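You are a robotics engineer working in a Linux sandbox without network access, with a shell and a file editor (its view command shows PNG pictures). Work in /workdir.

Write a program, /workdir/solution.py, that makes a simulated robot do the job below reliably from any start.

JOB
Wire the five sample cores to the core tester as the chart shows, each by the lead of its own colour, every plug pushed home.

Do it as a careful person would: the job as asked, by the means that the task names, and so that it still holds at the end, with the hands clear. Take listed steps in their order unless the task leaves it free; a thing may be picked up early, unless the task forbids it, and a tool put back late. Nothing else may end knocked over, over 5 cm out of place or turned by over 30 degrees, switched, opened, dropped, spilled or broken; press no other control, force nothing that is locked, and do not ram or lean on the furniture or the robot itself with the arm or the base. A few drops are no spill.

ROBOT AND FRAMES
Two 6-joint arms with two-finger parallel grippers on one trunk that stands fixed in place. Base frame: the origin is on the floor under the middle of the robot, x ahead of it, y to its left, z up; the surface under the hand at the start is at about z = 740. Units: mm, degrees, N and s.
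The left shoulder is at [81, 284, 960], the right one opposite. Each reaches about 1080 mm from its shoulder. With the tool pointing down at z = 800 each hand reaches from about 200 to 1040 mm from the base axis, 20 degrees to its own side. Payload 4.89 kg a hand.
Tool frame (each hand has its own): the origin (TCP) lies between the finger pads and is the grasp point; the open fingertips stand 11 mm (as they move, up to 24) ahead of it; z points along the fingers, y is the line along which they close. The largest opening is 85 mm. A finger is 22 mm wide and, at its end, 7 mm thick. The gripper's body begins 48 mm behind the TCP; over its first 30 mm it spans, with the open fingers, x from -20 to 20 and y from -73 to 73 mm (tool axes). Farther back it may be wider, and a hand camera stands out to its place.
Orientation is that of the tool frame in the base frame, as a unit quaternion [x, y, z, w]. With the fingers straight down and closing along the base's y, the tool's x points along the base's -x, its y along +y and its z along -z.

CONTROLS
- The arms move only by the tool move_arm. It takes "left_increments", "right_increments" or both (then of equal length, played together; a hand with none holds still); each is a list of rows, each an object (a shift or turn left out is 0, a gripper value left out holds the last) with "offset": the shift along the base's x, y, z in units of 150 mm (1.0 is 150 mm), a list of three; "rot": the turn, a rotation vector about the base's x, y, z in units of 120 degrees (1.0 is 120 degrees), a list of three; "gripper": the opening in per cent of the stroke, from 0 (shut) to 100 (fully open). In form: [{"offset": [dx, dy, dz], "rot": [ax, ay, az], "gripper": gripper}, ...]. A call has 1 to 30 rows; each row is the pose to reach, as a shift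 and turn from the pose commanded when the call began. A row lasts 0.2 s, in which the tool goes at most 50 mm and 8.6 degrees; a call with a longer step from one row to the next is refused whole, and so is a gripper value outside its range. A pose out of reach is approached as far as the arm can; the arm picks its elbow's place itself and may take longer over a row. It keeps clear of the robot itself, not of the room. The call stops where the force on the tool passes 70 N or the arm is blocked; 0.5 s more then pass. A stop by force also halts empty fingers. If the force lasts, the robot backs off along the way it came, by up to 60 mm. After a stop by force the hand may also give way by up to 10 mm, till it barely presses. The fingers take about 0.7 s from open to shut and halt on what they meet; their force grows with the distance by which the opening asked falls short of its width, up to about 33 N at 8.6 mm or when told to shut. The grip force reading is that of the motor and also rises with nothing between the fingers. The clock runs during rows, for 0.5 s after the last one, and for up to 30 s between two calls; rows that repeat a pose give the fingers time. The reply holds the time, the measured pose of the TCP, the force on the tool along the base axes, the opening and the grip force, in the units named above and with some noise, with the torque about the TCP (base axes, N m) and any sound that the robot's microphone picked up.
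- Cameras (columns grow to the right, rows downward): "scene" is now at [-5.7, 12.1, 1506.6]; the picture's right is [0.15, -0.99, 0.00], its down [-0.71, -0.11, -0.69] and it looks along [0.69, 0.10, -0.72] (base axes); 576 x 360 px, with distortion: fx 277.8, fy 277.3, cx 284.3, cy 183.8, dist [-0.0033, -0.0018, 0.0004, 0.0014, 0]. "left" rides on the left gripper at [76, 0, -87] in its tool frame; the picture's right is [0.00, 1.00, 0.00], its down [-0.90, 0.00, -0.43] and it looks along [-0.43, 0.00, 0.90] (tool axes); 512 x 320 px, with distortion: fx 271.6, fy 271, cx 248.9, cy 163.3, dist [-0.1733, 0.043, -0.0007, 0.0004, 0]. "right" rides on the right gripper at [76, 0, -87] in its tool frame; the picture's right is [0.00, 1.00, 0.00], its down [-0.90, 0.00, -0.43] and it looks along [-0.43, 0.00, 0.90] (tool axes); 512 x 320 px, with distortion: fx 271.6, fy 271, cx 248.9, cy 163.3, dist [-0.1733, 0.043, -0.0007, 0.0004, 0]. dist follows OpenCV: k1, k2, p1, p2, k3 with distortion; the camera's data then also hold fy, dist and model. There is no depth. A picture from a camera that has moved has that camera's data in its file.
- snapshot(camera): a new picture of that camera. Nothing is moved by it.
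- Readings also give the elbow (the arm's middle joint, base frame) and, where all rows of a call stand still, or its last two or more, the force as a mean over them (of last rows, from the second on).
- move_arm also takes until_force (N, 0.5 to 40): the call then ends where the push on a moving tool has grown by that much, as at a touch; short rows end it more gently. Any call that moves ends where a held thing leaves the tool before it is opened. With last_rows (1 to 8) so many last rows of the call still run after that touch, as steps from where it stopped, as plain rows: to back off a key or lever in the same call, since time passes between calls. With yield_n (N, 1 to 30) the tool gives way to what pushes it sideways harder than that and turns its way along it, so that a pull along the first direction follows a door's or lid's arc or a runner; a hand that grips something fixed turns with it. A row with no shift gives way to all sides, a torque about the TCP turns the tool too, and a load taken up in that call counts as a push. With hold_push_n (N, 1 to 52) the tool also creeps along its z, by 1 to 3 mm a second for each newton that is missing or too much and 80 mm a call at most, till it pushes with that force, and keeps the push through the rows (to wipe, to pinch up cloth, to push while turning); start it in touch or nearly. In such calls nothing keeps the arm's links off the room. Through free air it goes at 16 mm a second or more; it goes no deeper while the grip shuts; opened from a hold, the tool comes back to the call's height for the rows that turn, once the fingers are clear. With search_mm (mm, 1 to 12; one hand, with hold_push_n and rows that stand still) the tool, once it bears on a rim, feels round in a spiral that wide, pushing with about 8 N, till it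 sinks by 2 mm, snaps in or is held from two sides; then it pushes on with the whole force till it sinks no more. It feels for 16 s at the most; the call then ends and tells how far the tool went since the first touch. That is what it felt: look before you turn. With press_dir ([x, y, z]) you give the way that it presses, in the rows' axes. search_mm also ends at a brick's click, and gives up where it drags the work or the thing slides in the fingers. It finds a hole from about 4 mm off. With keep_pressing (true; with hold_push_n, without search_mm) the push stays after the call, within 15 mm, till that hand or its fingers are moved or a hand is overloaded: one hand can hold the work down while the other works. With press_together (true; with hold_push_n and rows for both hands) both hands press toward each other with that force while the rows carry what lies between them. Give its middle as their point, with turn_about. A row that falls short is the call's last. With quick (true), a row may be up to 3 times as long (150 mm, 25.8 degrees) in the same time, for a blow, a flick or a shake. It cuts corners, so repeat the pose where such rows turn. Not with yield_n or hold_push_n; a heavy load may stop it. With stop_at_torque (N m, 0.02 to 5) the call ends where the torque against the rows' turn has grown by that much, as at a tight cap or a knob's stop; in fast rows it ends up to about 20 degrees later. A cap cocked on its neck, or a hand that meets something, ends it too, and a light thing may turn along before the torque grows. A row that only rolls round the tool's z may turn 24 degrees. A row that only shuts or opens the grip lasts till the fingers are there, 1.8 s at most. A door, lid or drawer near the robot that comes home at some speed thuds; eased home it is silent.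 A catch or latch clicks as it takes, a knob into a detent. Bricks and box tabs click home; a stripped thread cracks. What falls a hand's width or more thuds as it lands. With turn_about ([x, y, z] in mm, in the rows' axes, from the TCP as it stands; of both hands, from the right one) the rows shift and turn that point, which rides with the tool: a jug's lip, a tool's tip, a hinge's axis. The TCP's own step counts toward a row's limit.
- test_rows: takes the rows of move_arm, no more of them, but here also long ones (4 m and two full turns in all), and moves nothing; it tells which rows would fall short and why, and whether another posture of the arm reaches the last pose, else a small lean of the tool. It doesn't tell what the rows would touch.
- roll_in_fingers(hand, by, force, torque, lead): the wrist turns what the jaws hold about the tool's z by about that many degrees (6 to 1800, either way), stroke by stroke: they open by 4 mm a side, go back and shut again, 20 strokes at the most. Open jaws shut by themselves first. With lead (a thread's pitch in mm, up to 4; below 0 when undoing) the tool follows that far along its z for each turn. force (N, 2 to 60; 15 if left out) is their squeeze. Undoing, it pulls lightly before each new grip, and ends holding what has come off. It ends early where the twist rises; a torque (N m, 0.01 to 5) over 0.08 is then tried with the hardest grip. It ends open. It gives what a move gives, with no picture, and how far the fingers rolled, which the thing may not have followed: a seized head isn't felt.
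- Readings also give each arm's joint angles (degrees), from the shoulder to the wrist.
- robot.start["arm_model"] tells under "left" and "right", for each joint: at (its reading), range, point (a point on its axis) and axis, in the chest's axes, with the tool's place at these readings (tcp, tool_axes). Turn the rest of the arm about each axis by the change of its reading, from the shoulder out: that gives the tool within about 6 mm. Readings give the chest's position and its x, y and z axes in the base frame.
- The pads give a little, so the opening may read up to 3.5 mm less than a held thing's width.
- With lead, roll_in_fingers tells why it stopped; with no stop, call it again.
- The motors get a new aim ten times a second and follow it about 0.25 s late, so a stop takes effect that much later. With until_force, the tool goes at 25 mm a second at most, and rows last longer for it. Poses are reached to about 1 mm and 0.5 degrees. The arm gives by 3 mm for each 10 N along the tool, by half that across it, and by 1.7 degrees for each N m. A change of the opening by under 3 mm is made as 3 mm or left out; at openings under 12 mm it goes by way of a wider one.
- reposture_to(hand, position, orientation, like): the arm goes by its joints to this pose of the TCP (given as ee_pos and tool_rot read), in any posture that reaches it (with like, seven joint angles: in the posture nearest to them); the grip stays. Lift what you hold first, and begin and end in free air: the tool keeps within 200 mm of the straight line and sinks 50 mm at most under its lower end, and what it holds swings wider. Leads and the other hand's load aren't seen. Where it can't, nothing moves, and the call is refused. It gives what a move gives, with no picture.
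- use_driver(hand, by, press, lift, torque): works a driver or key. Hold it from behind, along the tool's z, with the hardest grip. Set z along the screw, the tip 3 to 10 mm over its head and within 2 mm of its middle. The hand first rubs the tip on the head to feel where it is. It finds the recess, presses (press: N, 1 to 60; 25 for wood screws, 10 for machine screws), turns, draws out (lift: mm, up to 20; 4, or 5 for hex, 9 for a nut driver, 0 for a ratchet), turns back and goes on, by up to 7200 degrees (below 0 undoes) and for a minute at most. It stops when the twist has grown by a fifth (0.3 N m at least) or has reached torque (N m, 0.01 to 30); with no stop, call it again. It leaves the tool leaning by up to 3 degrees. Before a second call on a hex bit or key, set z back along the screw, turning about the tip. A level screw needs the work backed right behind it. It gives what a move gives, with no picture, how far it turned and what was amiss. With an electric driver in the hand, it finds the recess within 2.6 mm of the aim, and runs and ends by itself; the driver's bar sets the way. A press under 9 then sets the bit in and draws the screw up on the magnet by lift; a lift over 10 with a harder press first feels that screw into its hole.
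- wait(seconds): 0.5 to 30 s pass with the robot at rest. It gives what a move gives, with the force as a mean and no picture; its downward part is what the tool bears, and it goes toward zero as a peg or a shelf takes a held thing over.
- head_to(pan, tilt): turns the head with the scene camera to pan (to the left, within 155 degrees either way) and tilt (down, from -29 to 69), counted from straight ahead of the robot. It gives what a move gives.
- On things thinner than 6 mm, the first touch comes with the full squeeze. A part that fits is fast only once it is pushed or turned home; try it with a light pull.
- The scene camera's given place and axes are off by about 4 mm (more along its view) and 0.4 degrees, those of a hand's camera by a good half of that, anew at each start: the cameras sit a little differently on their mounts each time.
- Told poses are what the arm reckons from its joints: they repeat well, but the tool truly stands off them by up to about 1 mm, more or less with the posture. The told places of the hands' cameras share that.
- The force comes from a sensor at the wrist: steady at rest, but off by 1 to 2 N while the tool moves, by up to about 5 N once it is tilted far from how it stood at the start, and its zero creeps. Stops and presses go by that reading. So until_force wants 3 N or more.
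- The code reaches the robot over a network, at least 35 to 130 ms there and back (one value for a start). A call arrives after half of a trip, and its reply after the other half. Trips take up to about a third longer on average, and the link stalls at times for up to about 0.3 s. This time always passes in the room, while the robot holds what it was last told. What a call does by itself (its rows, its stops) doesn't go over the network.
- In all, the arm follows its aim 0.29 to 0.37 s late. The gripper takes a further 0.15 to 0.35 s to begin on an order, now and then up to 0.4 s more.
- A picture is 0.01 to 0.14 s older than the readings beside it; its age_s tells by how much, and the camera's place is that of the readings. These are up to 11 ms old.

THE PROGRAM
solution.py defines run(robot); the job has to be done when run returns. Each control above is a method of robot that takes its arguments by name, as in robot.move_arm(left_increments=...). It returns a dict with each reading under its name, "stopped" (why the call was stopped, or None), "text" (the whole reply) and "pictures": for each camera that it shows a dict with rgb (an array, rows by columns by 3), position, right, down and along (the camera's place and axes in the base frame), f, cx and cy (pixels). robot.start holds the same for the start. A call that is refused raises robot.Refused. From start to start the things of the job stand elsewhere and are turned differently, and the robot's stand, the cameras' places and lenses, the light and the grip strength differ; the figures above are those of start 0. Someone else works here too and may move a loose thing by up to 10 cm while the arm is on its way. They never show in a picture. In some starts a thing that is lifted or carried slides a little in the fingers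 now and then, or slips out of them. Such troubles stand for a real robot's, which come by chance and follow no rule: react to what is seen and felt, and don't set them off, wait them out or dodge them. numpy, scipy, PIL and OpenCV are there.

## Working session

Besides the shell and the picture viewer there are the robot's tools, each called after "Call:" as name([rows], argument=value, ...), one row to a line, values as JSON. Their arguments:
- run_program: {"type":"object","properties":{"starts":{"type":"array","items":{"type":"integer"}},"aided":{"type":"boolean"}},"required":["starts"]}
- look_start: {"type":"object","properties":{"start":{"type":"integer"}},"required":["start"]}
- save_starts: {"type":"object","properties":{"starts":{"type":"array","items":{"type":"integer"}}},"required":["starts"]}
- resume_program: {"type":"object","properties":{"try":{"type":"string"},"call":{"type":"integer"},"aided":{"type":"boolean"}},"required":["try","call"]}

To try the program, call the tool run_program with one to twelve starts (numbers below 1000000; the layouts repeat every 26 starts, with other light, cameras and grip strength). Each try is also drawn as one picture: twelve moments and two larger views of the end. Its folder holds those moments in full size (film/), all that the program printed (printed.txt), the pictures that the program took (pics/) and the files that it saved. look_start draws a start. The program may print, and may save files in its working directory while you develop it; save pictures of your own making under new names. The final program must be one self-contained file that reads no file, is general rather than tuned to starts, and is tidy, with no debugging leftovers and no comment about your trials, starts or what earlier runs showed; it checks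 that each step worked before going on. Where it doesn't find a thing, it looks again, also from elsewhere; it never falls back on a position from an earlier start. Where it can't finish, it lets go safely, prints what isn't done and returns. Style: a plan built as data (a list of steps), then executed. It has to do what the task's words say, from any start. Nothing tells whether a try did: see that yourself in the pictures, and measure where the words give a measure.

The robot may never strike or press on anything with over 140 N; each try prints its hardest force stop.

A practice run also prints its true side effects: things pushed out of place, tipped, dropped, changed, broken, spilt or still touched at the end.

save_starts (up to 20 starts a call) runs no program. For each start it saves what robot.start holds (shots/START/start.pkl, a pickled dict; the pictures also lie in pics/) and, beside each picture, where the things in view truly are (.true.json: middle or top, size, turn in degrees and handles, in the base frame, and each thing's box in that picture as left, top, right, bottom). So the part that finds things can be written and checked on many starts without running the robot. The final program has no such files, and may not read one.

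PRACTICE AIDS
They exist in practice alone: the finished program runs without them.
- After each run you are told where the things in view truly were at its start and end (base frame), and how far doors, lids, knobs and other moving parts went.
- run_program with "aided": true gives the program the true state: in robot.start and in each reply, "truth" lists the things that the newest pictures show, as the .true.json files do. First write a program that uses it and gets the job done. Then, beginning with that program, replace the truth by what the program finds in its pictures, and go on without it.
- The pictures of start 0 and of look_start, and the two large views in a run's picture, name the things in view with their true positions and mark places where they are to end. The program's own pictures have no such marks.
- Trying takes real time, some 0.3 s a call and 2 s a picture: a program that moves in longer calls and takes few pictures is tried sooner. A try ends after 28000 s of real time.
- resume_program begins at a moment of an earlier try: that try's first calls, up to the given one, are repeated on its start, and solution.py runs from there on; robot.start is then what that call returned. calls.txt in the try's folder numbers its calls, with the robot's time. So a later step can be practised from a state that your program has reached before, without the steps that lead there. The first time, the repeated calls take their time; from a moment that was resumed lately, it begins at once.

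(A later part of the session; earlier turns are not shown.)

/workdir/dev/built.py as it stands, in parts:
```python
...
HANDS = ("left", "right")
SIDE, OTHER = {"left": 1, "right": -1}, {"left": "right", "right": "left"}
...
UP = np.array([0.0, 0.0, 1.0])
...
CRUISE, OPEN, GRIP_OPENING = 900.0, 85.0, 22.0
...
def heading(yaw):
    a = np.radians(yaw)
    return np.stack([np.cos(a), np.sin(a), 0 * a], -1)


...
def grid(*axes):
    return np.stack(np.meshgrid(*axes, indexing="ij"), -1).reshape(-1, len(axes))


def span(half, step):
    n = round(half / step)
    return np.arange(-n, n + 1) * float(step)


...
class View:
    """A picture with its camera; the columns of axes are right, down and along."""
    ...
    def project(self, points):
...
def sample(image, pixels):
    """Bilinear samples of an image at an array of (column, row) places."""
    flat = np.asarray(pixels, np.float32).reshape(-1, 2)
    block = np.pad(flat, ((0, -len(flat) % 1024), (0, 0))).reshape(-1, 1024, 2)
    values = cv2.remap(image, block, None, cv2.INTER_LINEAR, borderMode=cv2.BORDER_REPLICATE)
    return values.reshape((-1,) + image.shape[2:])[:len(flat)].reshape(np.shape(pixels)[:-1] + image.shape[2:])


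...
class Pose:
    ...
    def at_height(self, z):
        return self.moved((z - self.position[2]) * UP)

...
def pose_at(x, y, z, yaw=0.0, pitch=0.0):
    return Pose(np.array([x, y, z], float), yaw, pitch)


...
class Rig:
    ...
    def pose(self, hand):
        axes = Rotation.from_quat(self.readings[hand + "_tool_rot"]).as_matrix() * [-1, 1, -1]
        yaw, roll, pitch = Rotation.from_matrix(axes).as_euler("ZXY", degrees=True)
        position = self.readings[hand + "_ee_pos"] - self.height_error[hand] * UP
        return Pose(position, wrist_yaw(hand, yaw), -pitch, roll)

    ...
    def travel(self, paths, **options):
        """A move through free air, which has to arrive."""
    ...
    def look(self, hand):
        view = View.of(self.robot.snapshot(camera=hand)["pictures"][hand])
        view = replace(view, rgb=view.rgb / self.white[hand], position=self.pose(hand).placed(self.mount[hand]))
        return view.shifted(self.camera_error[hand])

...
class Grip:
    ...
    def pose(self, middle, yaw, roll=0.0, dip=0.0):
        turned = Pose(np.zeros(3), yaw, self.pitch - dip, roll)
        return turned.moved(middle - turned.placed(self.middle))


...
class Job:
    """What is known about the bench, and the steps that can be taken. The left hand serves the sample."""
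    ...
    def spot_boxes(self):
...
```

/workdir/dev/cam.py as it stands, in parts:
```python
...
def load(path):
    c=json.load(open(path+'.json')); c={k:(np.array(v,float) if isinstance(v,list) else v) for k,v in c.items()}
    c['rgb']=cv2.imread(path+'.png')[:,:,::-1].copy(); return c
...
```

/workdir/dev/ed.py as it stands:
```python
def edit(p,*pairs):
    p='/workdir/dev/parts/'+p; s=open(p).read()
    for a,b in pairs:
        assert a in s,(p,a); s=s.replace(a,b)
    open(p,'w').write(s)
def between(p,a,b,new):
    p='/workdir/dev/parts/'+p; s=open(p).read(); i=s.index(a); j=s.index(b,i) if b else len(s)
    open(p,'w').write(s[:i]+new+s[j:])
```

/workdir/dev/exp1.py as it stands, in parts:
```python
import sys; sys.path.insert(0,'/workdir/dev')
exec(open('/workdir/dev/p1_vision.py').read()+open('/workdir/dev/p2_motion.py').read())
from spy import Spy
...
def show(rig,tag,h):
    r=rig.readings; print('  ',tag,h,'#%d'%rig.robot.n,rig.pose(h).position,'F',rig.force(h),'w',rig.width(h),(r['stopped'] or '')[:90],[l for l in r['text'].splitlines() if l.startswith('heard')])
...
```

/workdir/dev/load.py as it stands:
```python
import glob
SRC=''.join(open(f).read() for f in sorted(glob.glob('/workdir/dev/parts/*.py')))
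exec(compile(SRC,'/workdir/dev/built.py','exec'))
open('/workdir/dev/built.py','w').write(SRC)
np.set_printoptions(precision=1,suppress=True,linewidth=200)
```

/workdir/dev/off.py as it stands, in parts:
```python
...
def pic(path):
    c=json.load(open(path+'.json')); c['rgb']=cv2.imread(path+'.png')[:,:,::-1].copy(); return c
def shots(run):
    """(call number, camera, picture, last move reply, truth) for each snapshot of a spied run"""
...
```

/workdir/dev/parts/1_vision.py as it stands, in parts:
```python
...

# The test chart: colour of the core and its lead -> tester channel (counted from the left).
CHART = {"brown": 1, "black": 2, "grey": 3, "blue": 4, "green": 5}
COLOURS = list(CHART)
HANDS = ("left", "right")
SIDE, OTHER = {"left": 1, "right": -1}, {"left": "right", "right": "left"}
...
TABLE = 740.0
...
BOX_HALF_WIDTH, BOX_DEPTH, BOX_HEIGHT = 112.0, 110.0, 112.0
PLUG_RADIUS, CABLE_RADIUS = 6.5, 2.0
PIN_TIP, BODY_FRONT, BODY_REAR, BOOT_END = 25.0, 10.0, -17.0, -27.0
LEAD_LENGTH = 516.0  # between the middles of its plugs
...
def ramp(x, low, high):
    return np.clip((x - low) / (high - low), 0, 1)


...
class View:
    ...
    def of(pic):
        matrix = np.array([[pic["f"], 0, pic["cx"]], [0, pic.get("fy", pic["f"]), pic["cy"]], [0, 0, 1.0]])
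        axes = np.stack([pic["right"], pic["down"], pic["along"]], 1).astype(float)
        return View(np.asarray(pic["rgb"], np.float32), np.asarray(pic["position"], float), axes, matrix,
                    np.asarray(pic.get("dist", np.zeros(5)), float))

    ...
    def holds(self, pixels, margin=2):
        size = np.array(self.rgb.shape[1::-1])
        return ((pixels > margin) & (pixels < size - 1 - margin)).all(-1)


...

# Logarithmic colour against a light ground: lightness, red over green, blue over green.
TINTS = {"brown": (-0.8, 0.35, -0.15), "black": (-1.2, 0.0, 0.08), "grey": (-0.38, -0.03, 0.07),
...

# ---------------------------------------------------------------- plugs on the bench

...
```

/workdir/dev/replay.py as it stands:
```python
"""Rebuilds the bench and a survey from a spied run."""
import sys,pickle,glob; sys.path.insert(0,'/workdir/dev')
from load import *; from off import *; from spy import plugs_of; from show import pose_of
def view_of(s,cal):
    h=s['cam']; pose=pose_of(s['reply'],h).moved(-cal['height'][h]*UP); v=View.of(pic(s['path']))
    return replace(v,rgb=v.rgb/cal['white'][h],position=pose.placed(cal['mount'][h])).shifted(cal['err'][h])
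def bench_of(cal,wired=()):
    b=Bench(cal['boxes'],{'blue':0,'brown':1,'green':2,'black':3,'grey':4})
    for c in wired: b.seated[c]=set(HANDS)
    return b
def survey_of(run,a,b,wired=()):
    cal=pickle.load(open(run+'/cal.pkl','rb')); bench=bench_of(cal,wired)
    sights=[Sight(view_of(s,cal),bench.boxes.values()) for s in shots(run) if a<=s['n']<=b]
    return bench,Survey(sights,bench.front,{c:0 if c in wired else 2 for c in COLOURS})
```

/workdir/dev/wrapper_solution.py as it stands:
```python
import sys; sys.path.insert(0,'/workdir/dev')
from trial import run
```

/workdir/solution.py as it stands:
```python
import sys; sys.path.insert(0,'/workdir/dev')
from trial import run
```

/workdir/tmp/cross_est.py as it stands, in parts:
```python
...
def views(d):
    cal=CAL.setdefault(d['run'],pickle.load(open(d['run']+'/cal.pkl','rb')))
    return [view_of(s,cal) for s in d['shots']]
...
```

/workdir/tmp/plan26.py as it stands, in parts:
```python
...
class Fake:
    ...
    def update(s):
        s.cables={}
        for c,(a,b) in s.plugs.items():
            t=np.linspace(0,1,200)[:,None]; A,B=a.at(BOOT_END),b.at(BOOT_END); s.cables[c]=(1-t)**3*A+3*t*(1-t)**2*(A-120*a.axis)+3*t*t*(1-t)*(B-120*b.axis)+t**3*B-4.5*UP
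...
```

```bash
cd /workdir; echo '{}' > dev/faults.json; cp -r dev/parts tmp/parts_019; python dev/summ.py runs/019_* | cut -c1-170; ls shots | head -40; ls shots/0 shots/0/pics
```

```text
== runs/019_start13 t=466 calls 224 drags 0 | All five cores are wired.
   #164 t=339 leave_seated SETBACK a plug was not heard to snap in
       doubts {('brown', 'left'): 6.5}
       doubts {('grey', 'right'): 2.5}
       doubts {}
   slide 150 draw_clear left brown [-1.2 -0.2 -1.2  7.1]
   stop 158 feel_for_socket stopped in row 14 (left hand): the force on the tool changed by as muc
   slide 161 push_home left brown [10.9  0.1 -1.3 -1.3]
   slide 217 push_home right grey [ 6.7 -0.1 -1.6 -0.7]
== runs/019_start16 t=414 calls 202 drags 0 | All five cores are wired.
       doubts {}
== runs/019_start199 t=647 calls 303 drags 1 | All five cores are wired.
   #55 t=88 leave_seated SETBACK a plug was not heard to snap in
       doubts {('black', 'left'): 5.0}
   #73 t=117 pick_up {'right': ('blue', arr SETBACK the blue plug is not held alone: the fingers shut to 2 mm
   #163 t=341 feel_for_socket left SETBACK the left hand did not find the socket
       doubts {}
   lineup 48 left black [-0.8  0.4  0.3] 96
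   stop 49 feel_for_socket stopped in row 14 (left hand): the force on the tool changed by as muc
   slide 52 push_home left black [ 3.  -0.1 -1.1  1.4]
   lineup 163 left brown [-1.3  0.4  0.7] 97
   stop 166 feel_for_socket stopped in row 6 (left hand): the force on the tool changed by as much
   stop 168 feel_for_socket stopped in row 9 (left hand): the force on the tool changed by as much
   stop 170 feel_for_socket stopped in row 6 (left hand): the force on the tool changed by as much
   stop 172 feel_for_socket stopped in row 5 (left hand): the force on the tool changed by as much
   stop 174 feel_for_socket stopped in row 6 (left hand): the force on the tool changed by as much
   stop 176 feel_for_socket stopped in row 6 (left hand): the force on the tool changed by as much
   stop 178 feel_for_socket stopped in row 6 (left hand): the force on the tool changed by as much
== runs/019_start2 t=395 calls 207 drags 0 | All five cores are wired.
       doubts {}
== runs/019_start21 t=514 calls 247 drags 2 | All five cores are wired.
       doubts {}
   lineup 64 left black [ 1.7  0.1 -2.7] 86
   stop 65 feel_for_socket stopped in row 11 (left hand): the force on the tool changed by as muc
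== runs/019_start24 t=417 calls 212 drags 1 | All five cores are wired.
       doubts {}
   stop 193 draw_clear stopped in row 6 (left hand): the force on the tool changed by as much
0
1
10
11
12
13
14
15
16
17
18
19
2
20
21
22
23
24
25
3
4
5
6
7
8
9
shots/0:
pics
start.pkl

shots/0/pics:
000_left.json
000_left.png
000_left.true.json
000_right.json
000_right.png
000_right.true.json
000_scene.json
000_scene.png
000_scene.true.json
```

View /workdir/runs/019_start199/film.png

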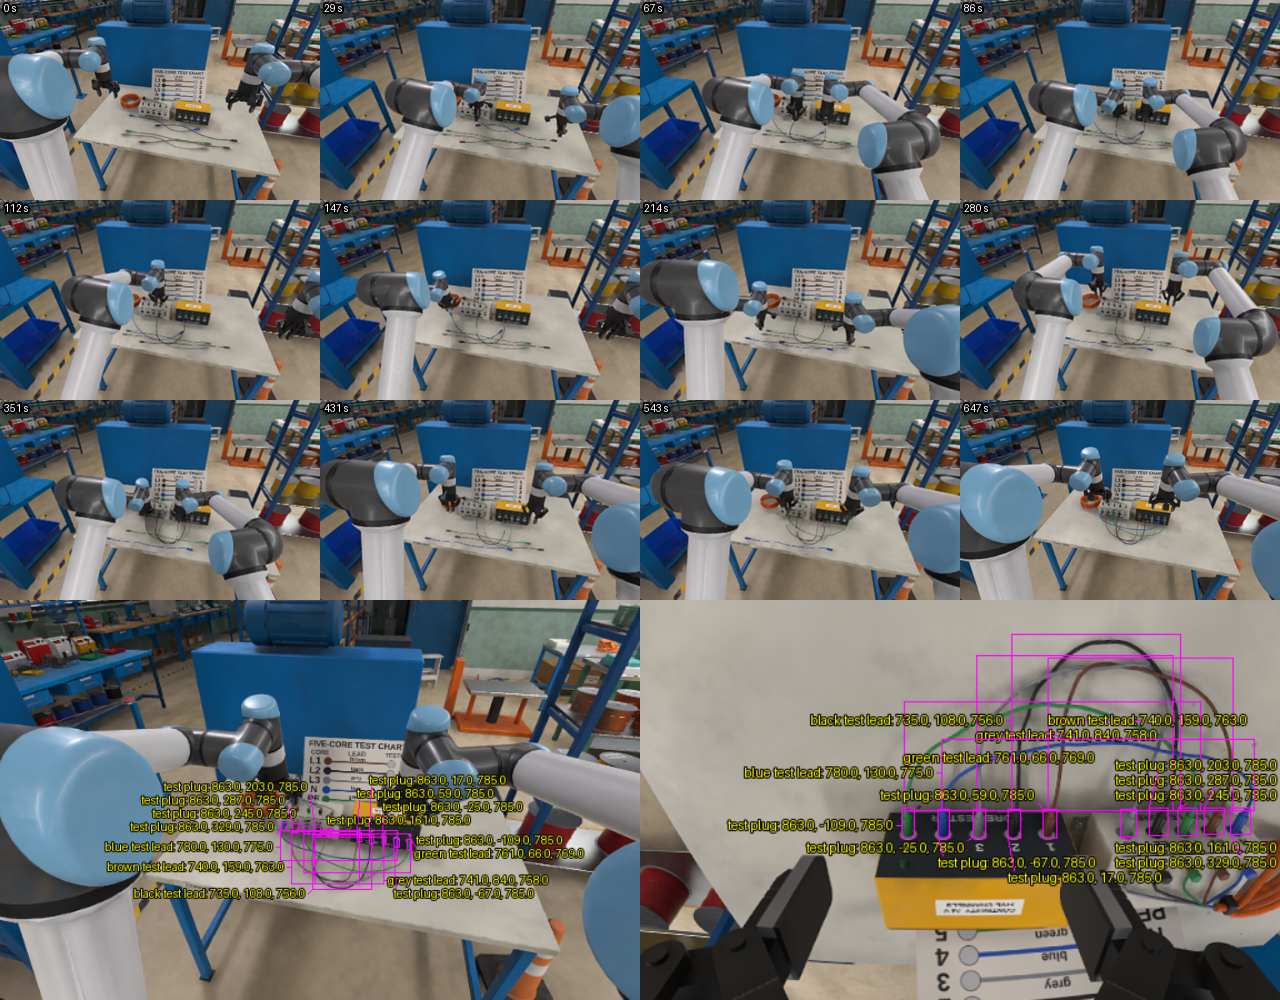

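```bash
cd /workdir; python - <<'E'
import sys; sys.path.insert(0,'dev')
from replay import *
ims=[]
for st in (0,5,11,17,20,23):
    im=cv2.imread(f'shots/{st}/pics/000_scene.png'); c=pic(f'shots/{st}/pics/000_scene'); v=View.of(c)
    T=json.load(open(f'shots/{st}/pics/000_scene.true.json'))
    if st==0: print([ (t if isinstance(t,str) else {k:t[k] for k in t if k!='box'}) for t in (T if isinstance(T,list) else T.get('things',T))][:3], [t.get('name') for t in (T if isinstance(T,list) else T.get('things',T))])
    p=v.project(np.array([1000,60,850.])).astype(int)
    ims.append(cv2.resize(im[max(p[1]-60,0):max(p[1]-60,0)+120,p[0]-80:p[0]+80],None,fx=3,fy=3,interpolation=cv2.INTER_CUBIC))
cv2.imwrite('tmp/chart.png',np.vstack([np.hstack(ims[:3]),np.hstack(ims[3:])]))
E
```

```text
[{'name': 'grey test lead', 'centre': [625.0, -19.0, 742.0], 'corners': [[622.0, 215.0, 746.0], [629.0, -252.0, 746.0], [629.0, -252.0, 746.0], [622.0, 215.0, 746.0]], 'top_z': 746.0}, {'name': 'test plug', 'centre': [622.0, 239.0, 746.0], 'size': [13.0, 13.0, 52.0], 'yaw': 123.0, 'tilt': 90, 'foot_top_z': [740.0, 753.0]}, {'name': 'test plug', 'centre': [629.0, -276.0, 746.0], 'size': [13.0, 13.0, 52.0], 'yaw': 4.0, 'tilt': 90, 'foot_top_z': [740.0, 753.0]}] ['grey test lead', 'test plug', 'test plug', 'green test lead', 'test plug', 'test plug', 'brown test lead', 'test plug', 'test plug', 'blue test lead', 'test plug', 'test plug', 'black test lead', 'test plug', 'test plug']
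```

View /workdir/tmp/chart.png

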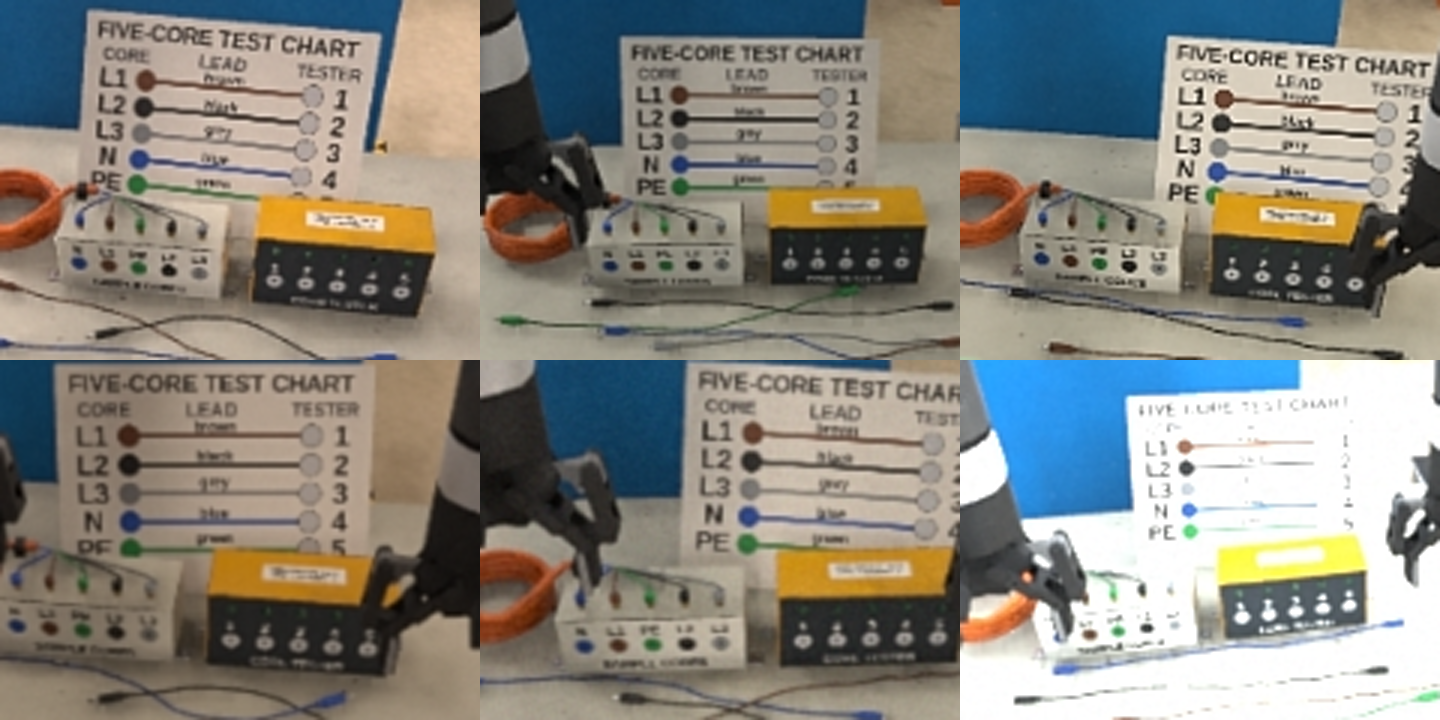

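```bash
cd /workdir; python - <<'E'
import sys; sys.path.insert(0,'dev')
from replay import *
ims=[]
for run in ('runs/019_start199','runs/018_start144','runs/019_start13'):
    S=shots(run)
    print([(s['n'],s['cam'],s['tag']) for s in S[:14]])
    ims.append(np.hstack([cv2.imread(s['path']+'.png') for s in S if s['tag'].endswith('spot_boxes')][:2]+[cv2.imread(S[12]['path']+'.png')]))
cv2.imwrite('tmp/chart.png',np.vstack(ims))
E
```

```text
[(3, 'left', 'measure_boxes'), (4, 'right', 'measure_boxes'), (6, 'left', 'measure_boxes'), (7, 'right', 'measure_boxes'), (9, 'right', 'measure_boxes/spot_boxes'), (10, 'left', 'measure_boxes/spot_boxes'), (12, 'left', 'measure_boxes'), (13, 'right', 'measure_boxes'), (15, 'left', 'measure_boxes'), (16, 'right', 'measure_boxes'), (18, 'left', 'measure_boxes'), (19, 'right', 'measure_boxes'), (21, 'left', 'measure_boxes'), (22, 'right', 'measure_boxes')]
[(3, 'left', 'measure_boxes'), (4, 'right', 'measure_boxes'), (6, 'left', 'measure_boxes'), (7, 'right', 'measure_boxes'), (9, 'left', 'measure_boxes/spot_boxes'), (10, 'right', 'measure_boxes/spot_boxes'), (12, 'left', 'measure_boxes'), (13, 'right', 'measure_boxes'), (15, 'left', 'measure_boxes'), (16, 'right', 'measure_boxes'), (18, 'left', 'measure_boxes'), (19, 'right', 'measure_boxes'), (21, 'left', 'measure_boxes'), (22, 'right', 'measure_boxes')]
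[(3, 'left', 'measure_boxes'), (4, 'right', 'measure_boxes'), (6, 'left', 'measure_boxes'), (7, 'right', 'measure_boxes'), (9, 'right', 'measure_boxes/spot_boxes'), (10, 'left', 'measure_boxes/spot_boxes'), (12, 'left', 'measure_boxes'), (13, 'right', 'measure_boxes'), (15, 'left', 'measure_boxes'), (16, 'right', 'measure_boxes'), (18, 'left', 'measure_boxes'), (19, 'right', 'measure_boxes'), (21, 'left', 'measure_boxes'), (22, 'right', 'measure_boxes')]
```

View /workdir/tmp/chart.png

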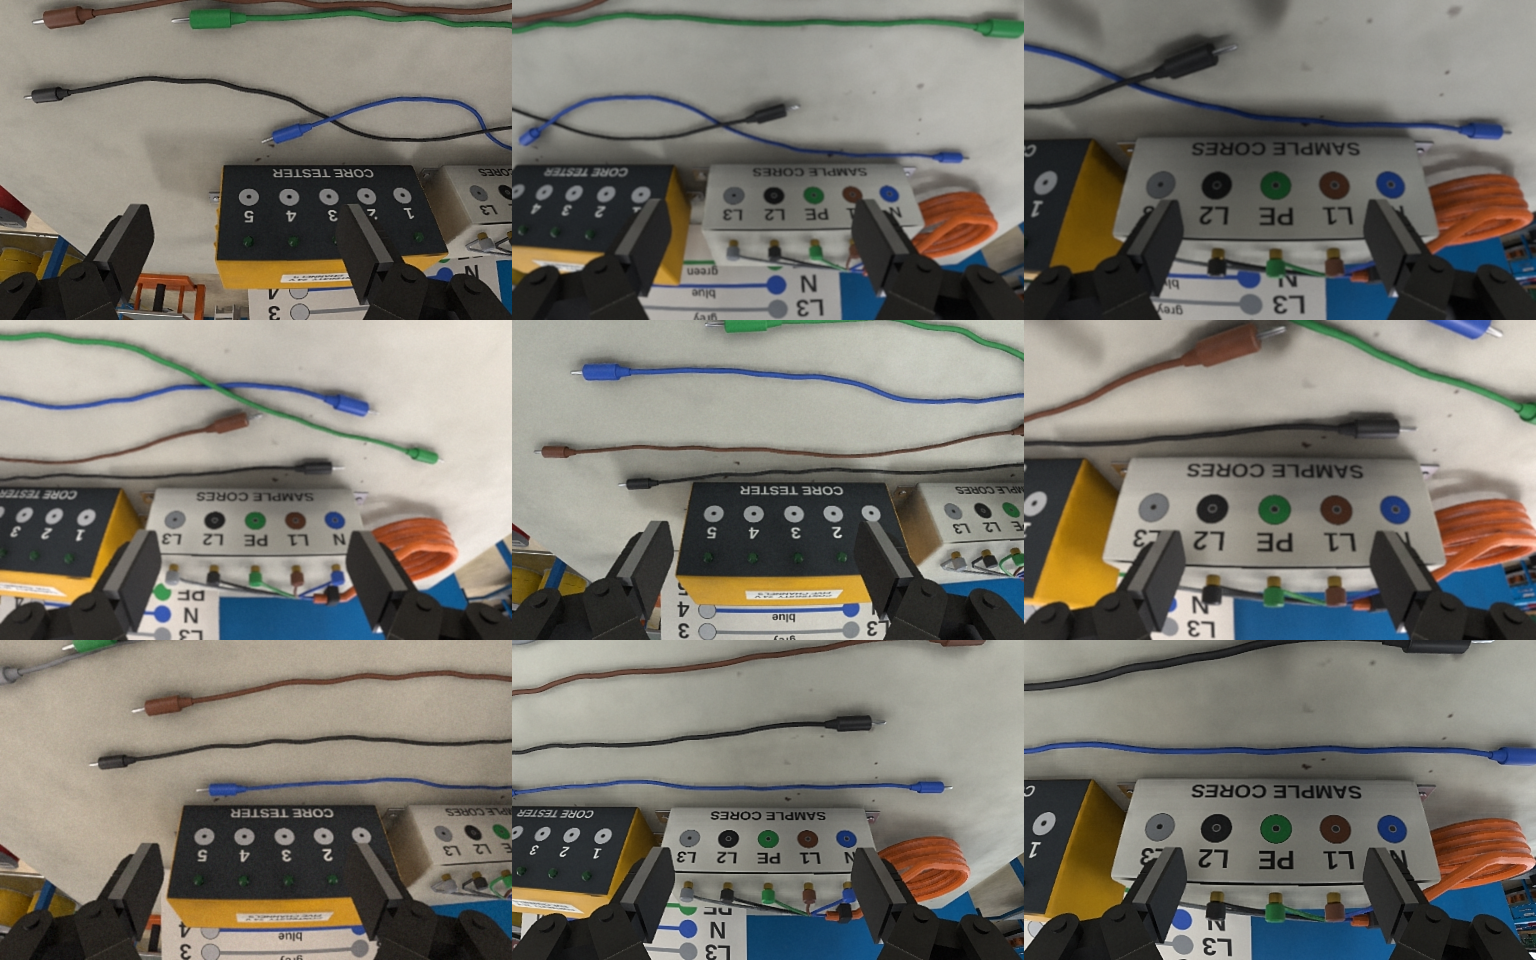

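```bash
cd /workdir; cat > dev/exp_chart.py <<'E'
import sys,pickle; sys.path.insert(0,'/workdir/dev')
from load import *
def run(robot):
    job=Job(robot); rig=job.rig; boxes=job.spot_boxes(); out=[]
    front=np.mean([b.middle for b in boxes.values()],axis=0)
    for back,aside,z,pitch in ((30,130,1040,35),(80,130,1000,45),(0,130,1080,25)):
        rig.travel({h:[rig.pose(h).at_height(max(z,rig.pose(h).position[2])),pose_at(front[0]-back,front[1]+aside*SIDE[h],z,pitch=pitch)] for h in HANDS},opening=OPEN)
        out+=[rig.look(h) for h in HANDS]
    pickle.dump((boxes,[replace(v,rgb=v.rgb.astype(np.uint8)) for v in out]),open('views.pkl','wb'))
E
printf "import sys; sys.path.insert(0,'/workdir/dev')\nfrom exp_chart import run\n" > solution.py; cat dev/load.py
```

```text
import glob
SRC=''.join(open(f).read() for f in sorted(glob.glob('/workdir/dev/parts/*.py')))
exec(compile(SRC,'/workdir/dev/built.py','exec'))
open('/workdir/dev/built.py','w').write(SRC)
np.set_printoptions(precision=1,suppress=True,linewidth=200)
```

Call:
run_program(starts=[23,11,20], aided=true)

```text
start 23: the program ran to its end; ended at 9 s after 12 calls; force stops 0; side effects: none; picture: runs/020_start23/film.png
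truly, at the start (base frame, mm): grey test lead middle [638.0, -23.0, 742.0]; test plug middle [613.0, 234.0, 746.0], turned 128.0 degrees; test plug middle [663.0, -280.0, 746.0], turned 8.0 degrees; green test lead middle [677.0, 8.0, 743.0]; test plug middle [649.0, 265.0, 746.0], turned 7.0 degrees; test plug middle [702.0, -249.0, 746.0], turned -175.0 degrees; brown test lead middle [728.0, -70.0, 743.0]; test plug middle [729.0, 188.0, 746.0], turned 0.0 degrees; test plug middle [725.0, -328.0, 746.0], turned 179.0 degrees; blue test lead middle [855.0, 23.0, 742.0]; test plug middle [845.0, 281.0, 746.0], turned 124.0 degrees; test plug middle [864.0, -235.0, 746.0], turned 5.0 degrees; black test lead middle [781.0, 70.0, 743.0]; test plug middle [794.0, 328.0, 746.0], turned -3.0 degrees; test plug middle [765.0, -187.0, 746.0], turned 176.0 degrees
truly, at the end (base frame, mm): grey test lead middle [638.0, -23.0, 742.0]; test plug middle [613.0, 234.0, 746.0], turned 128.0 degrees; test plug middle [663.0, -280.0, 746.0], turned 8.0 degrees; green test lead middle [677.0, 8.0, 743.0]; test plug middle [649.0, 265.0, 746.0], turned 7.0 degrees; test plug middle [702.0, -249.0, 746.0], turned -175.0 degrees; brown test lead middle [728.0, -70.0, 743.0]; test plug middle [729.0, 188.0, 746.0], turned 0.0 degrees; blue test lead middle [855.0, 23.0, 742.0]; test plug middle [845.0, 281.0, 746.0], turned 124.0 degrees; test plug middle [864.0, -235.0, 746.0], turned 5.0 degrees; black test lead middle [781.0, 70.0, 743.0]; test plug middle [794.0, 328.0, 746.0], turned -3.0 degrees; test plug middle [765.0, -187.0, 746.0], turned 176.0 degrees; test chart middle [1170.0, -31.0, 873.0], turned -95.0 degrees

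start 11: the program ran to its end; ended at 8 s after 12 calls; force stops 0; side effects: none; picture: runs/020_start11/film.png
truly, at the start (base frame, mm): grey test lead middle [644.0, 14.0, 742.0]; test plug middle [639.0, 272.0, 746.0], turned 124.0 degrees; test plug middle [650.0, -244.0, 746.0], turned 4.0 degrees; green test lead middle [705.0, 82.0, 743.0]; test plug middle [698.0, 340.0, 746.0], turned 2.0 degrees; test plug middle [709.0, -176.0, 746.0], turned -179.0 degrees; brown test lead middle [743.0, -31.0, 743.0]; test plug middle [743.0, 227.0, 746.0], turned 0.0 degrees; test plug middle [741.0, -289.0, 746.0], turned 179.0 degrees; blue test lead middle [844.0, 176.0, 742.0]; test plug middle [859.0, 434.0, 746.0], turned 52.0 degrees; test plug middle [830.0, -81.0, 746.0], turned 0.0 degrees; black test lead middle [813.0, 52.0, 743.0]; test plug middle [841.0, 308.0, 746.0], turned -6.0 degrees; test plug middle [783.0, -205.0, 746.0], turned 173.0 degrees
truly, at the end (base frame, mm): grey test lead middle [644.0, 14.0, 742.0]; test plug middle [639.0, 272.0, 746.0], turned 124.0 degrees; test plug middle [650.0, -244.0, 746.0], turned 4.0 degrees; green test lead middle [705.0, 82.0, 743.0]; test plug middle [698.0, 340.0, 746.0], turned 2.0 degrees; test plug middle [709.0, -176.0, 746.0], turned -179.0 degrees; brown test lead middle [743.0, -31.0, 743.0]; test plug middle [743.0, 227.0, 746.0], turned 0.0 degrees; test plug middle [741.0, -289.0, 746.0], turned 179.0 degrees; blue test lead middle [844.0, 176.0, 742.0]; test plug middle [859.0, 434.0, 746.0], turned 52.0 degrees; test plug middle [830.0, -81.0, 746.0], turned 0.0 degrees; black test lead middle [813.0, 52.0, 743.0]; test plug middle [841.0, 308.0, 746.0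], turned -6.0 degrees; test plug middle [783.0, -205.0, 746.0], turned 173.0 degrees; test chart middle [1106.0, -75.0, 873.0], turned -93.0 degrees

start 20: the program ran to its end; ended at 10 s after 12 calls; force stops 0; side effects: none; picture: runs/020_start20/film.png
truly, at the start (base frame, mm): grey test lead middle [623.0, -100.0, 742.0]; test plug middle [637.0, 158.0, 746.0], turned 119.0 degrees; test plug middle [608.0, -357.0, 746.0], turned -1.0 degrees; green test lead middle [702.0, 56.0, 743.0]; test plug middle [703.0, 314.0, 746.0], turned 0.0 degrees; test plug middle [700.0, -202.0, 746.0], turned 179.0 degrees; brown test lead middle [825.0, -74.0, 744.0]; test plug middle [753.0, 172.0, 746.0], turned 11.0 degrees; test plug middle [869.0, -327.0, 746.0], turned -169.0 degrees; blue test lead middle [834.0, 130.0, 743.0]; test plug middle [858.0, 384.0, 746.0], turned 3.0 degrees; test plug middle [777.0, -120.0, 746.0], turned 169.0 degrees; black test lead middle [751.0, -69.0, 744.0]; test plug middle [819.0, 172.0, 746.0], turned -8.0 degrees; test plug middle [770.0, -303.0, 746.0], turned -151.0 degrees
truly, at the end (base frame, mm): grey test lead middle [623.0, -100.0, 742.0]; test plug middle [637.0, 158.0, 746.0], turned 119.0 degrees; test plug middle [608.0, -357.0, 746.0], turned -1.0 degrees; green test lead middle [702.0, 56.0, 743.0]; test plug middle [703.0, 314.0, 746.0], turned 0.0 degrees; test plug middle [700.0, -202.0, 746.0], turned 179.0 degrees; brown test lead middle [825.0, -74.0, 744.0]; test plug middle [753.0, 172.0, 746.0], turned 11.0 degrees; test plug middle [869.0, -327.0, 746.0], turned -169.0 degrees; blue test lead middle [834.0, 130.0, 743.0]; test plug middle [858.0, 384.0, 746.0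], turned 3.0 degrees; test plug middle [777.0, -120.0, 746.0], turned 169.0 degrees; black test lead middle [751.0, -69.0, 744.0]; test plug middle [819.0, 172.0, 746.0], turned -8.0 degrees; test plug middle [770.0, -303.0, 746.0], turned -151.0 degrees; test chart middle [1122.0, -95.0, 873.0], turned -99.0 degrees
```

```bash
cd /workdir; cp dev/wrapper_solution.py solution.py; python - <<'E'
import sys,pickle,glob; sys.path.insert(0,'dev')
from load import *
import load; sys.modules['__main__'].__dict__.update(vars(load))
rows=[]
for r in sorted(glob.glob('runs/020_*')):
    boxes,V=pickle.load(open(r+'/views.pkl','rb'))
    rows.append(np.hstack([v.rgb[::-1,::-1,::-1] for v in (V[1],V[3],V[4])]))
cv2.imwrite('tmp/chart.png',np.vstack(rows))
seen={}
for f in glob.glob('runs/01*/spy.pkl')+glob.glob('runs/00*/spy.pkl'):
    L=pickle.load(open(f,'rb'))
    st=int(f.split('start')[1].split('/')[0])%26
    if st in seen: continue
    for e in L:
        for t in e['reply'].get('truth') or []:
            if 'chart' in t['name']: seen[st]=t
for s in sorted(seen): print(s,{k:v for k,v in seen[s].items() if k not in('name','box')})
E
```

```text
0 {'centre': [1117.0, 112.0, 873.0], 'size': [420.0, 193.0, 265.0], 'yaw': -93.0, 'tilt': 0, 'foot_top_z': [740.0, 1005.0]}
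1 {'centre': [1124.0, -3.0, 873.0], 'size': [420.0, 193.0, 265.0], 'yaw': -91.0, 'tilt': 0, 'foot_top_z': [740.0, 1005.0]}
2 {'centre': [1161.0, 176.0, 873.0], 'size': [420.0, 193.0, 265.0], 'yaw': -97.0, 'tilt': 0, 'foot_top_z': [740.0, 1005.0]}
3 {'centre': [1152.0, 37.0, 873.0], 'size': [420.0, 193.0, 265.0], 'yaw': -81.0, 'tilt': 0, 'foot_top_z': [740.0, 1005.0]}
4 {'centre': [1136.0, 84.0, 873.0], 'size': [420.0, 193.0, 265.0], 'yaw': -99.0, 'tilt': 0, 'foot_top_z': [740.0, 1005.0]}
5 {'centre': [1127.0, 19.0, 873.0], 'size': [420.0, 193.0, 265.0], 'yaw': -93.0, 'tilt': 0, 'foot_top_z': [740.0, 1005.0]}
6 {'centre': [1128.0, -31.0, 873.0], 'size': [420.0, 193.0, 265.0], 'yaw': -82.0, 'tilt': 0, 'foot_top_z': [740.0, 1005.0]}
7 {'centre': [1135.0, 94.0, 873.0], 'size': [420.0, 193.0, 265.0], 'yaw': -98.0, 'tilt': 0, 'foot_top_z': [740.0, 1005.0]}
8 {'centre': [1142.0, -144.0, 873.0], 'size': [420.0, 193.0, 265.0], 'yaw': -80.0, 'tilt': 0, 'foot_top_z': [740.0, 1005.0]}
9 {'centre': [1125.0, -17.0, 873.0], 'size': [420.0, 193.0, 265.0], 'yaw': -80.0, 'tilt': 0, 'foot_top_z': [740.0, 1005.0]}
10 {'centre': [1114.0, 7.0, 873.0], 'size': [420.0, 193.0, 265.0], 'yaw': -97.0, 'tilt': 0, 'foot_top_z': [740.0, 1005.0]}
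11 {'centre': [1106.0, -75.0, 873.0], 'size': [420.0, 193.0, 265.0], 'yaw': -93.0, 'tilt': 0, 'foot_top_z': [740.0, 1005.0]}
12 {'centre': [1108.0, 102.0, 873.0], 'size': [420.0, 193.0, 265.0], 'yaw': -96.0, 'tilt': 0, 'foot_top_z': [740.0, 1005.0]}
13 {'centre': [1132.0, -45.0, 873.0], 'size': [420.0, 193.0, 265.0], 'yaw': -89.0, 'tilt': 0, 'foot_top_z': [740.0, 1005.0]}
14 {'centre': [1155.0, -70.0, 873.0], 'size': [420.0, 193.0, 265.0], 'yaw': -89.0, 'tilt': 0, 'foot_top_z': [740.0, 1005.0]}
15 {'centre': [1140.0, 105.0, 873.0], 'size': [420.0, 193.0, 265.0], 'yaw': -91.0, 'tilt': 0, 'foot_top_z': [740.0, 1005.0]}
16 {'centre': [1138.0, 40.0, 873.0], 'size': [420.0, 193.0, 265.0], 'yaw': -97.0, 'tilt': 0, 'foot_top_z': [740.0, 1005.0]}
17 {'centre': [1118.0, 103.0, 873.0], 'size': [420.0, 193.0, 265.0], 'yaw': -84.0, 'tilt': 0, 'foot_top_z': [740.0, 1005.0]}
18 {'centre': [1163.0, -52.0, 873.0], 'size': [420.0, 193.0, 265.0], 'yaw': -88.0, 'tilt': 0, 'foot_top_z': [740.0, 1005.0]}
19 {'centre': [1160.0, 111.0, 873.0], 'size': [420.0, 193.0, 265.0], 'yaw': -92.0, 'tilt': 0, 'foot_top_z': [740.0, 1005.0]}
20 {'centre': [1122.0, -95.0, 873.0], 'size': [420.0, 193.0, 265.0], 'yaw': -99.0, 'tilt': 0, 'foot_top_z': [740.0, 1005.0]}
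21 {'centre': [1116.0, 50.0, 873.0], 'size': [420.0, 193.0, 265.0], 'yaw': -85.0, 'tilt': 0, 'foot_top_z': [740.0, 1005.0]}
22 {'centre': [1160.0, 25.0, 873.0], 'size': [420.0, 193.0, 265.0], 'yaw': -91.0, 'tilt': 0, 'foot_top_z': [740.0, 1005.0]}
23 {'centre': [1170.0, -31.0, 873.0], 'size': [420.0, 193.0, 265.0], 'yaw': -95.0, 'tilt': 0, 'foot_top_z': [740.0, 1005.0]}
24 {'centre': [1169.0, 32.0, 873.0], 'size': [420.0, 193.0, 265.0], 'yaw': -90.0, 'tilt': 0, 'foot_top_z': [740.0, 1005.0]}
```

View /workdir/tmp/chart.png

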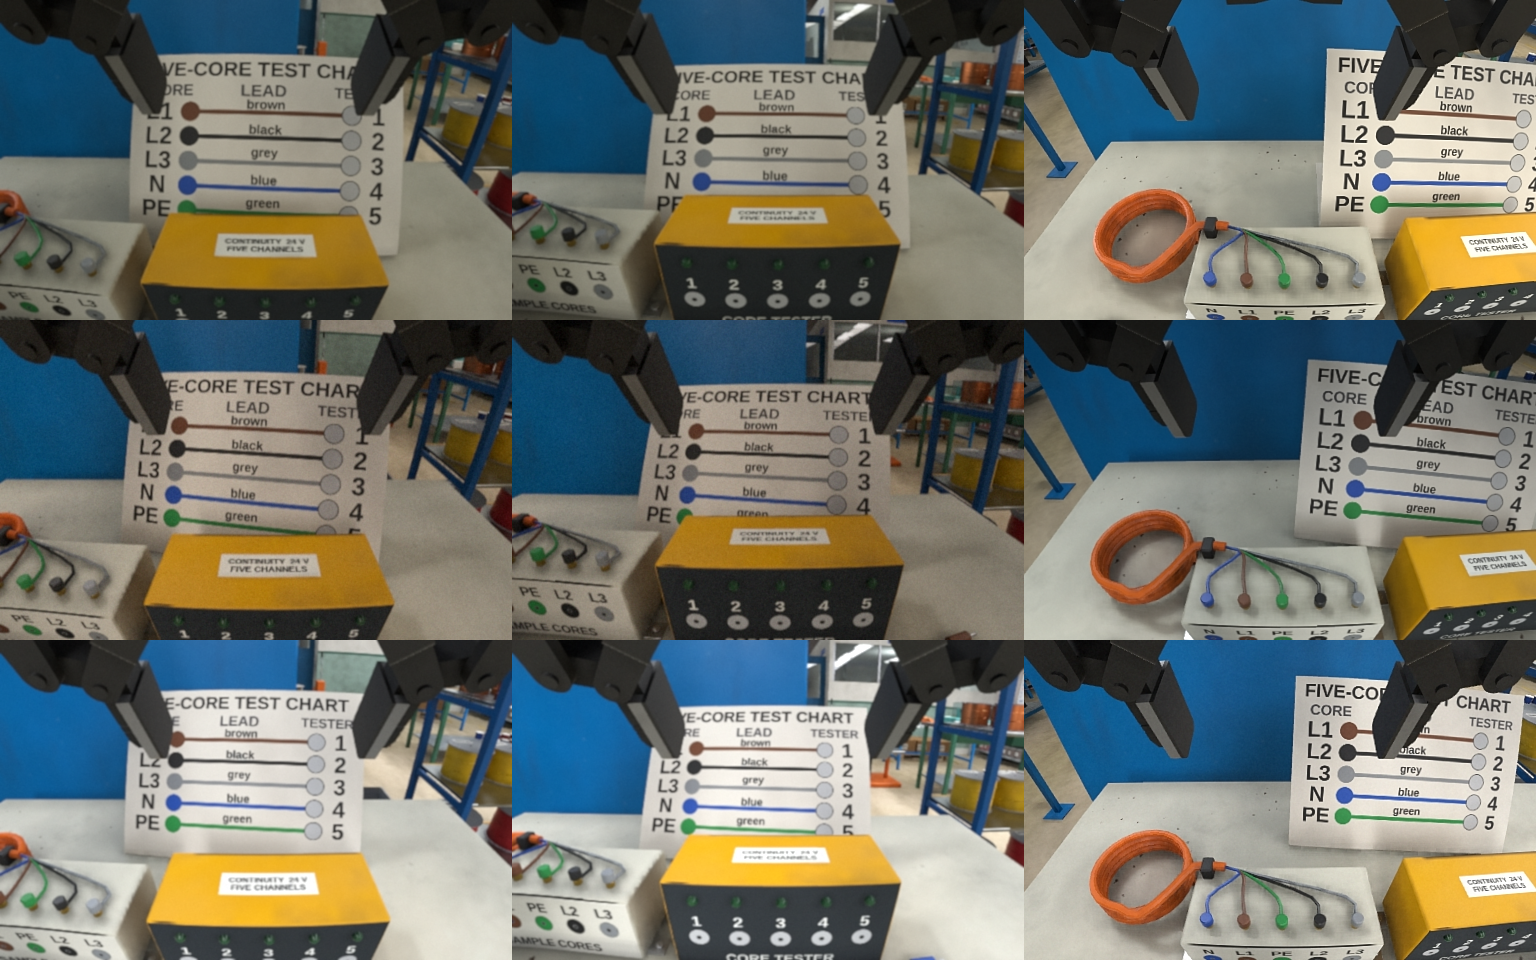

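```bash
cd /workdir; python - <<'E'
import sys,pickle,glob; sys.path.insert(0,'dev')
from load import *
import load; sys.modules['__main__'].__dict__.update(vars(load))
T={23:(1170,-31,-5),11:(1106,-75,-3),20:(1122,-95,-9)}
ims=[]
for st,(x,y,yaw) in T.items():
    boxes,V=pickle.load(open(f'runs/020_start{st}/views.pkl','rb'))
    row=[]
    for v in (V[5],V[4],V[1]):
        lean=np.radians(35); up=np.cos(lean)*UP+np.sin(lean)*heading(yaw); right=heading(yaw-90)
        g=grid(-span(170,1),span(220,1)); P=np.array([x,y,873.])+g[:,:1]*up+g[:,1:]*right
        row.append(sample(v.rgb.astype(np.float32),v.project(P)).reshape(341,441,3)[:,:,::-1].astype(np.uint8))
    ims.append(np.hstack(row))
cv2.imwrite('tmp/chart.png',np.vstack(ims))
E
```

```text
(no output)
```

View /workdir/tmp/chart.png

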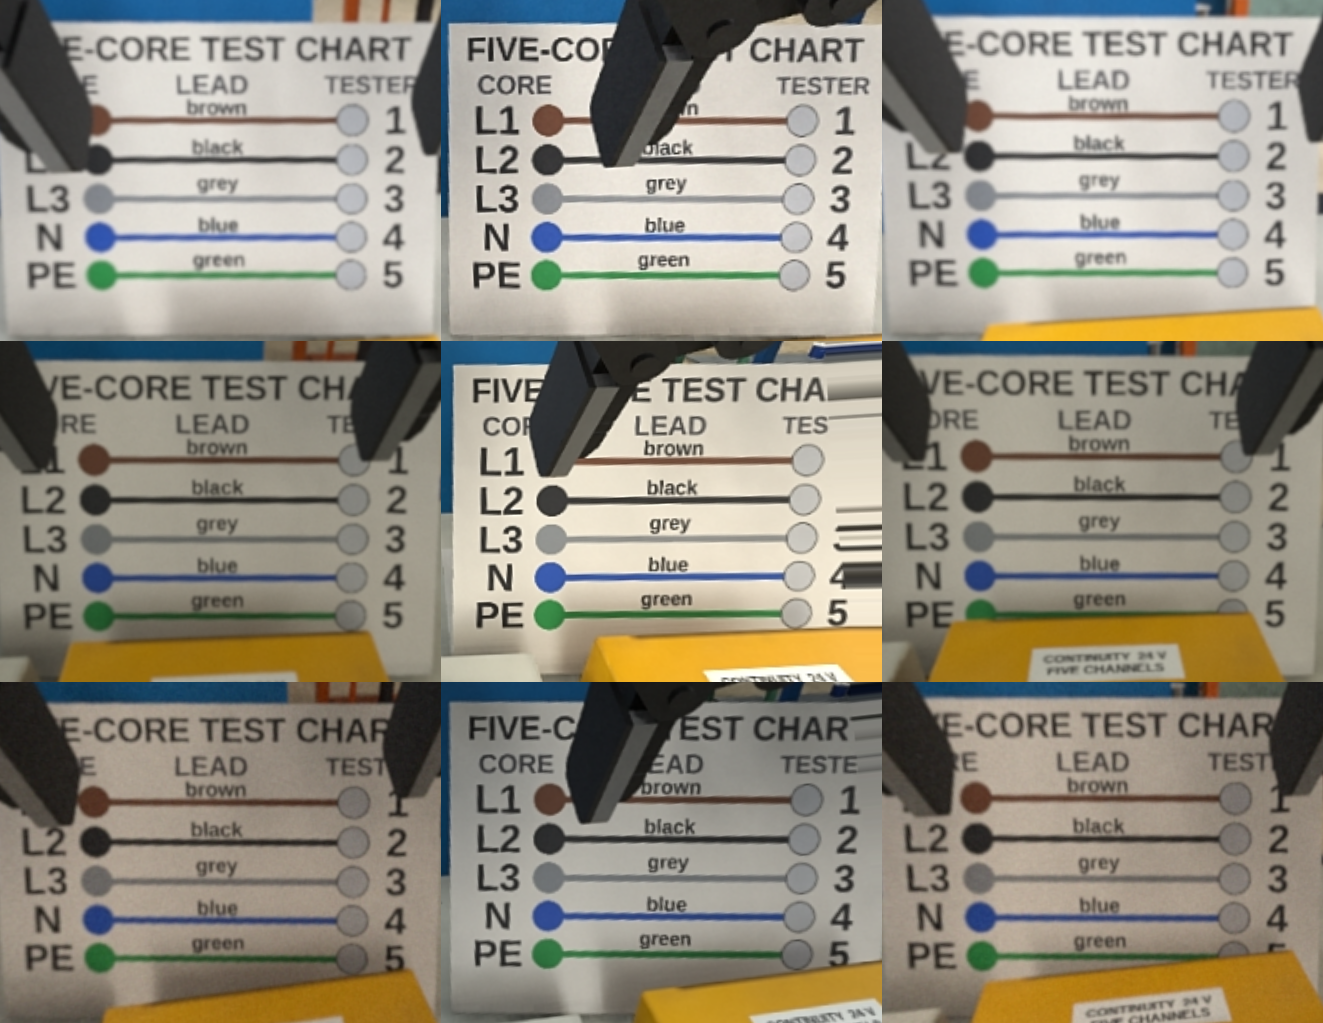

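```bash
cd /workdir; python - <<'E'
import sys; sys.path.insert(0,'dev')
from ed import *
edit('1_vision.py',
('''# The test chart: colour of the core and its lead -> tester channel (counted from the left).
CHART = {"brown": 1, "black": 2, "grey": 3, "blue": 4, "green": 5}
COLOURS = list(CHART)
''','''# The colours of cores and leads, as logarithms against a light ground: lightness, red over green, blue over green.
TINTS = {"brown": (-0.8, 0.35, -0.15), "black": (-1.2, 0.0, 0.08), "grey": (-0.38, -0.03, 0.07),
         "blue": (-0.65, -0.4, 0.7), "green": (-0.7, -0.78, -0.44)}
COLOURS = list(TINTS)
'''),
('''PLUG_RADIUS, CABLE_RADIUS = 6.5, 2.0
''','''CHART_HEIGHT, CHART_PITCH, CHART_LEAN = 109.0, 38.5, 32.0  # of its middle line; between its lines; in degrees
PLUG_RADIUS, CABLE_RADIUS = 6.5, 2.0
'''))
between('1_vision.py','# Logarithmic colour against a light ground','# ---------------------------------------------------------------- plugs on the bench','''# ---------------------------------------------------------------- the cores and the chart

def tint(rgb, ground):
    d = np.log(rgb + 8) - np.log(ground + 8)
    return d.mean(-1), d[..., 0] - d[..., 1], d[..., 2] - d[..., 1]


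def sort_colours(marks, grounds):
    """For each colour, which of five marks has it."""
    seen = np.stack(tint(marks, grounds), -1)
    cost = cdist([TINTS[colour] for colour in COLOURS], seen, "sqeuclidean")
    return {COLOURS[colour]: int(mark) for colour, mark in zip(*linear_sum_assignment(cost))}


def core_sockets(view, box):
    """For each colour, its socket on the sample block, counted from the left."""
    rings = np.median(sample(view.rgb, view.project(box.rings(np.array([7.0, 14.5]), 24))), axis=1)
    return sort_colours(rings[:, 0], rings[:, 1])


def chart_channels(view, front):
    """For each colour, its line on the chart behind the boxes, counted from the top; None unless all five show."""
    line, along, beside = grid(2 - np.arange(5), [-90, -75, -60, -45, 45, 60, 75, 90], [-9, 0, 9]).T
    middles = front * [1, 1, 0] + grid(np.arange(140, 380, 2), span(260, 13), [TABLE + CHART_HEIGHT])
    lean, best = np.radians(CHART_LEAN), (0.0, None, None)
    for yaw in span(20, 1):
        upward = np.cos(lean) * UP + np.sin(lean) * heading(yaw)
        spots = np.outer(line * CHART_PITCH + beside, upward) + np.outer(along, heading(yaw + 90))
        pixels = view.project(middles[:, None] + spots).reshape(len(middles), 5, -1, 3, 2)
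        shades = sample(view.rgb, pixels)
        light = np.log(shades.mean(-1) + 12)
        contrast = (light[..., ::2].min(-1) - light[..., 1]) * view.holds(pixels).all(-1)
        scores = (ramp(contrast, 0, 0.12) + 0.3 * ramp(contrast, 0, 1)).sum((1, 2))
        if scores.max() > best[0]:
            best = (scores.max(), contrast[scores.argmax()], shades[scores.argmax()])
    _, contrast, shades = best
    if contrast is None or (contrast > 0.06).mean(1).min() < 0.85:
        return None
    return sort_colours(np.median(shades[:, :, 1], axis=1), np.median(shades[:, :, 0], axis=1))


''')
E
cat > tmp/chart_test.py <<'E'
import sys,pickle,glob,time; sys.path.insert(0,'dev')
from off import pic
from load import *
import load; sys.modules['__main__'].__dict__.update(vars(load))
for r in sorted(glob.glob('runs/020_*')):
    boxes,V=pickle.load(open(r+'/views.pkl','rb')); front=np.mean([b.middle for b in boxes.values()],axis=0)
    t=time.time(); R=[chart_channels(replace(v,rgb=v.rgb.astype(np.float32)),front) for v in V]
    print(r,[x and ''.join(map(str,x.values())) for x in R],(time.time()-t)/6)
print([(x:=chart_channels(View.of(pic(f'shots/{st}/pics/000_scene')),np.array([875,50,785.]))) and ''.join(map(str,x.values())) for st in range(26)])
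E
python tmp/chart_test.py
```

```text
runs/020_start11 ['01234', '13042', None, None, '01234', '01234'] 2.068336288134257
runs/020_start20 [None, '21034', None, None, None, '01234'] 2.218602498372396
runs/020_start23 [None, '01234', '01234', '01234', None, '01234'] 2.120777130126953
['01234', '01243', '01234', '01234', '01234', '01234', None, '01234', '01234', '01234', None, None, None, '01243', '01234', '01234', '01234', '01234', '01234', '01234', '01234', '01234', '01234', None, '01234', '01243']
```

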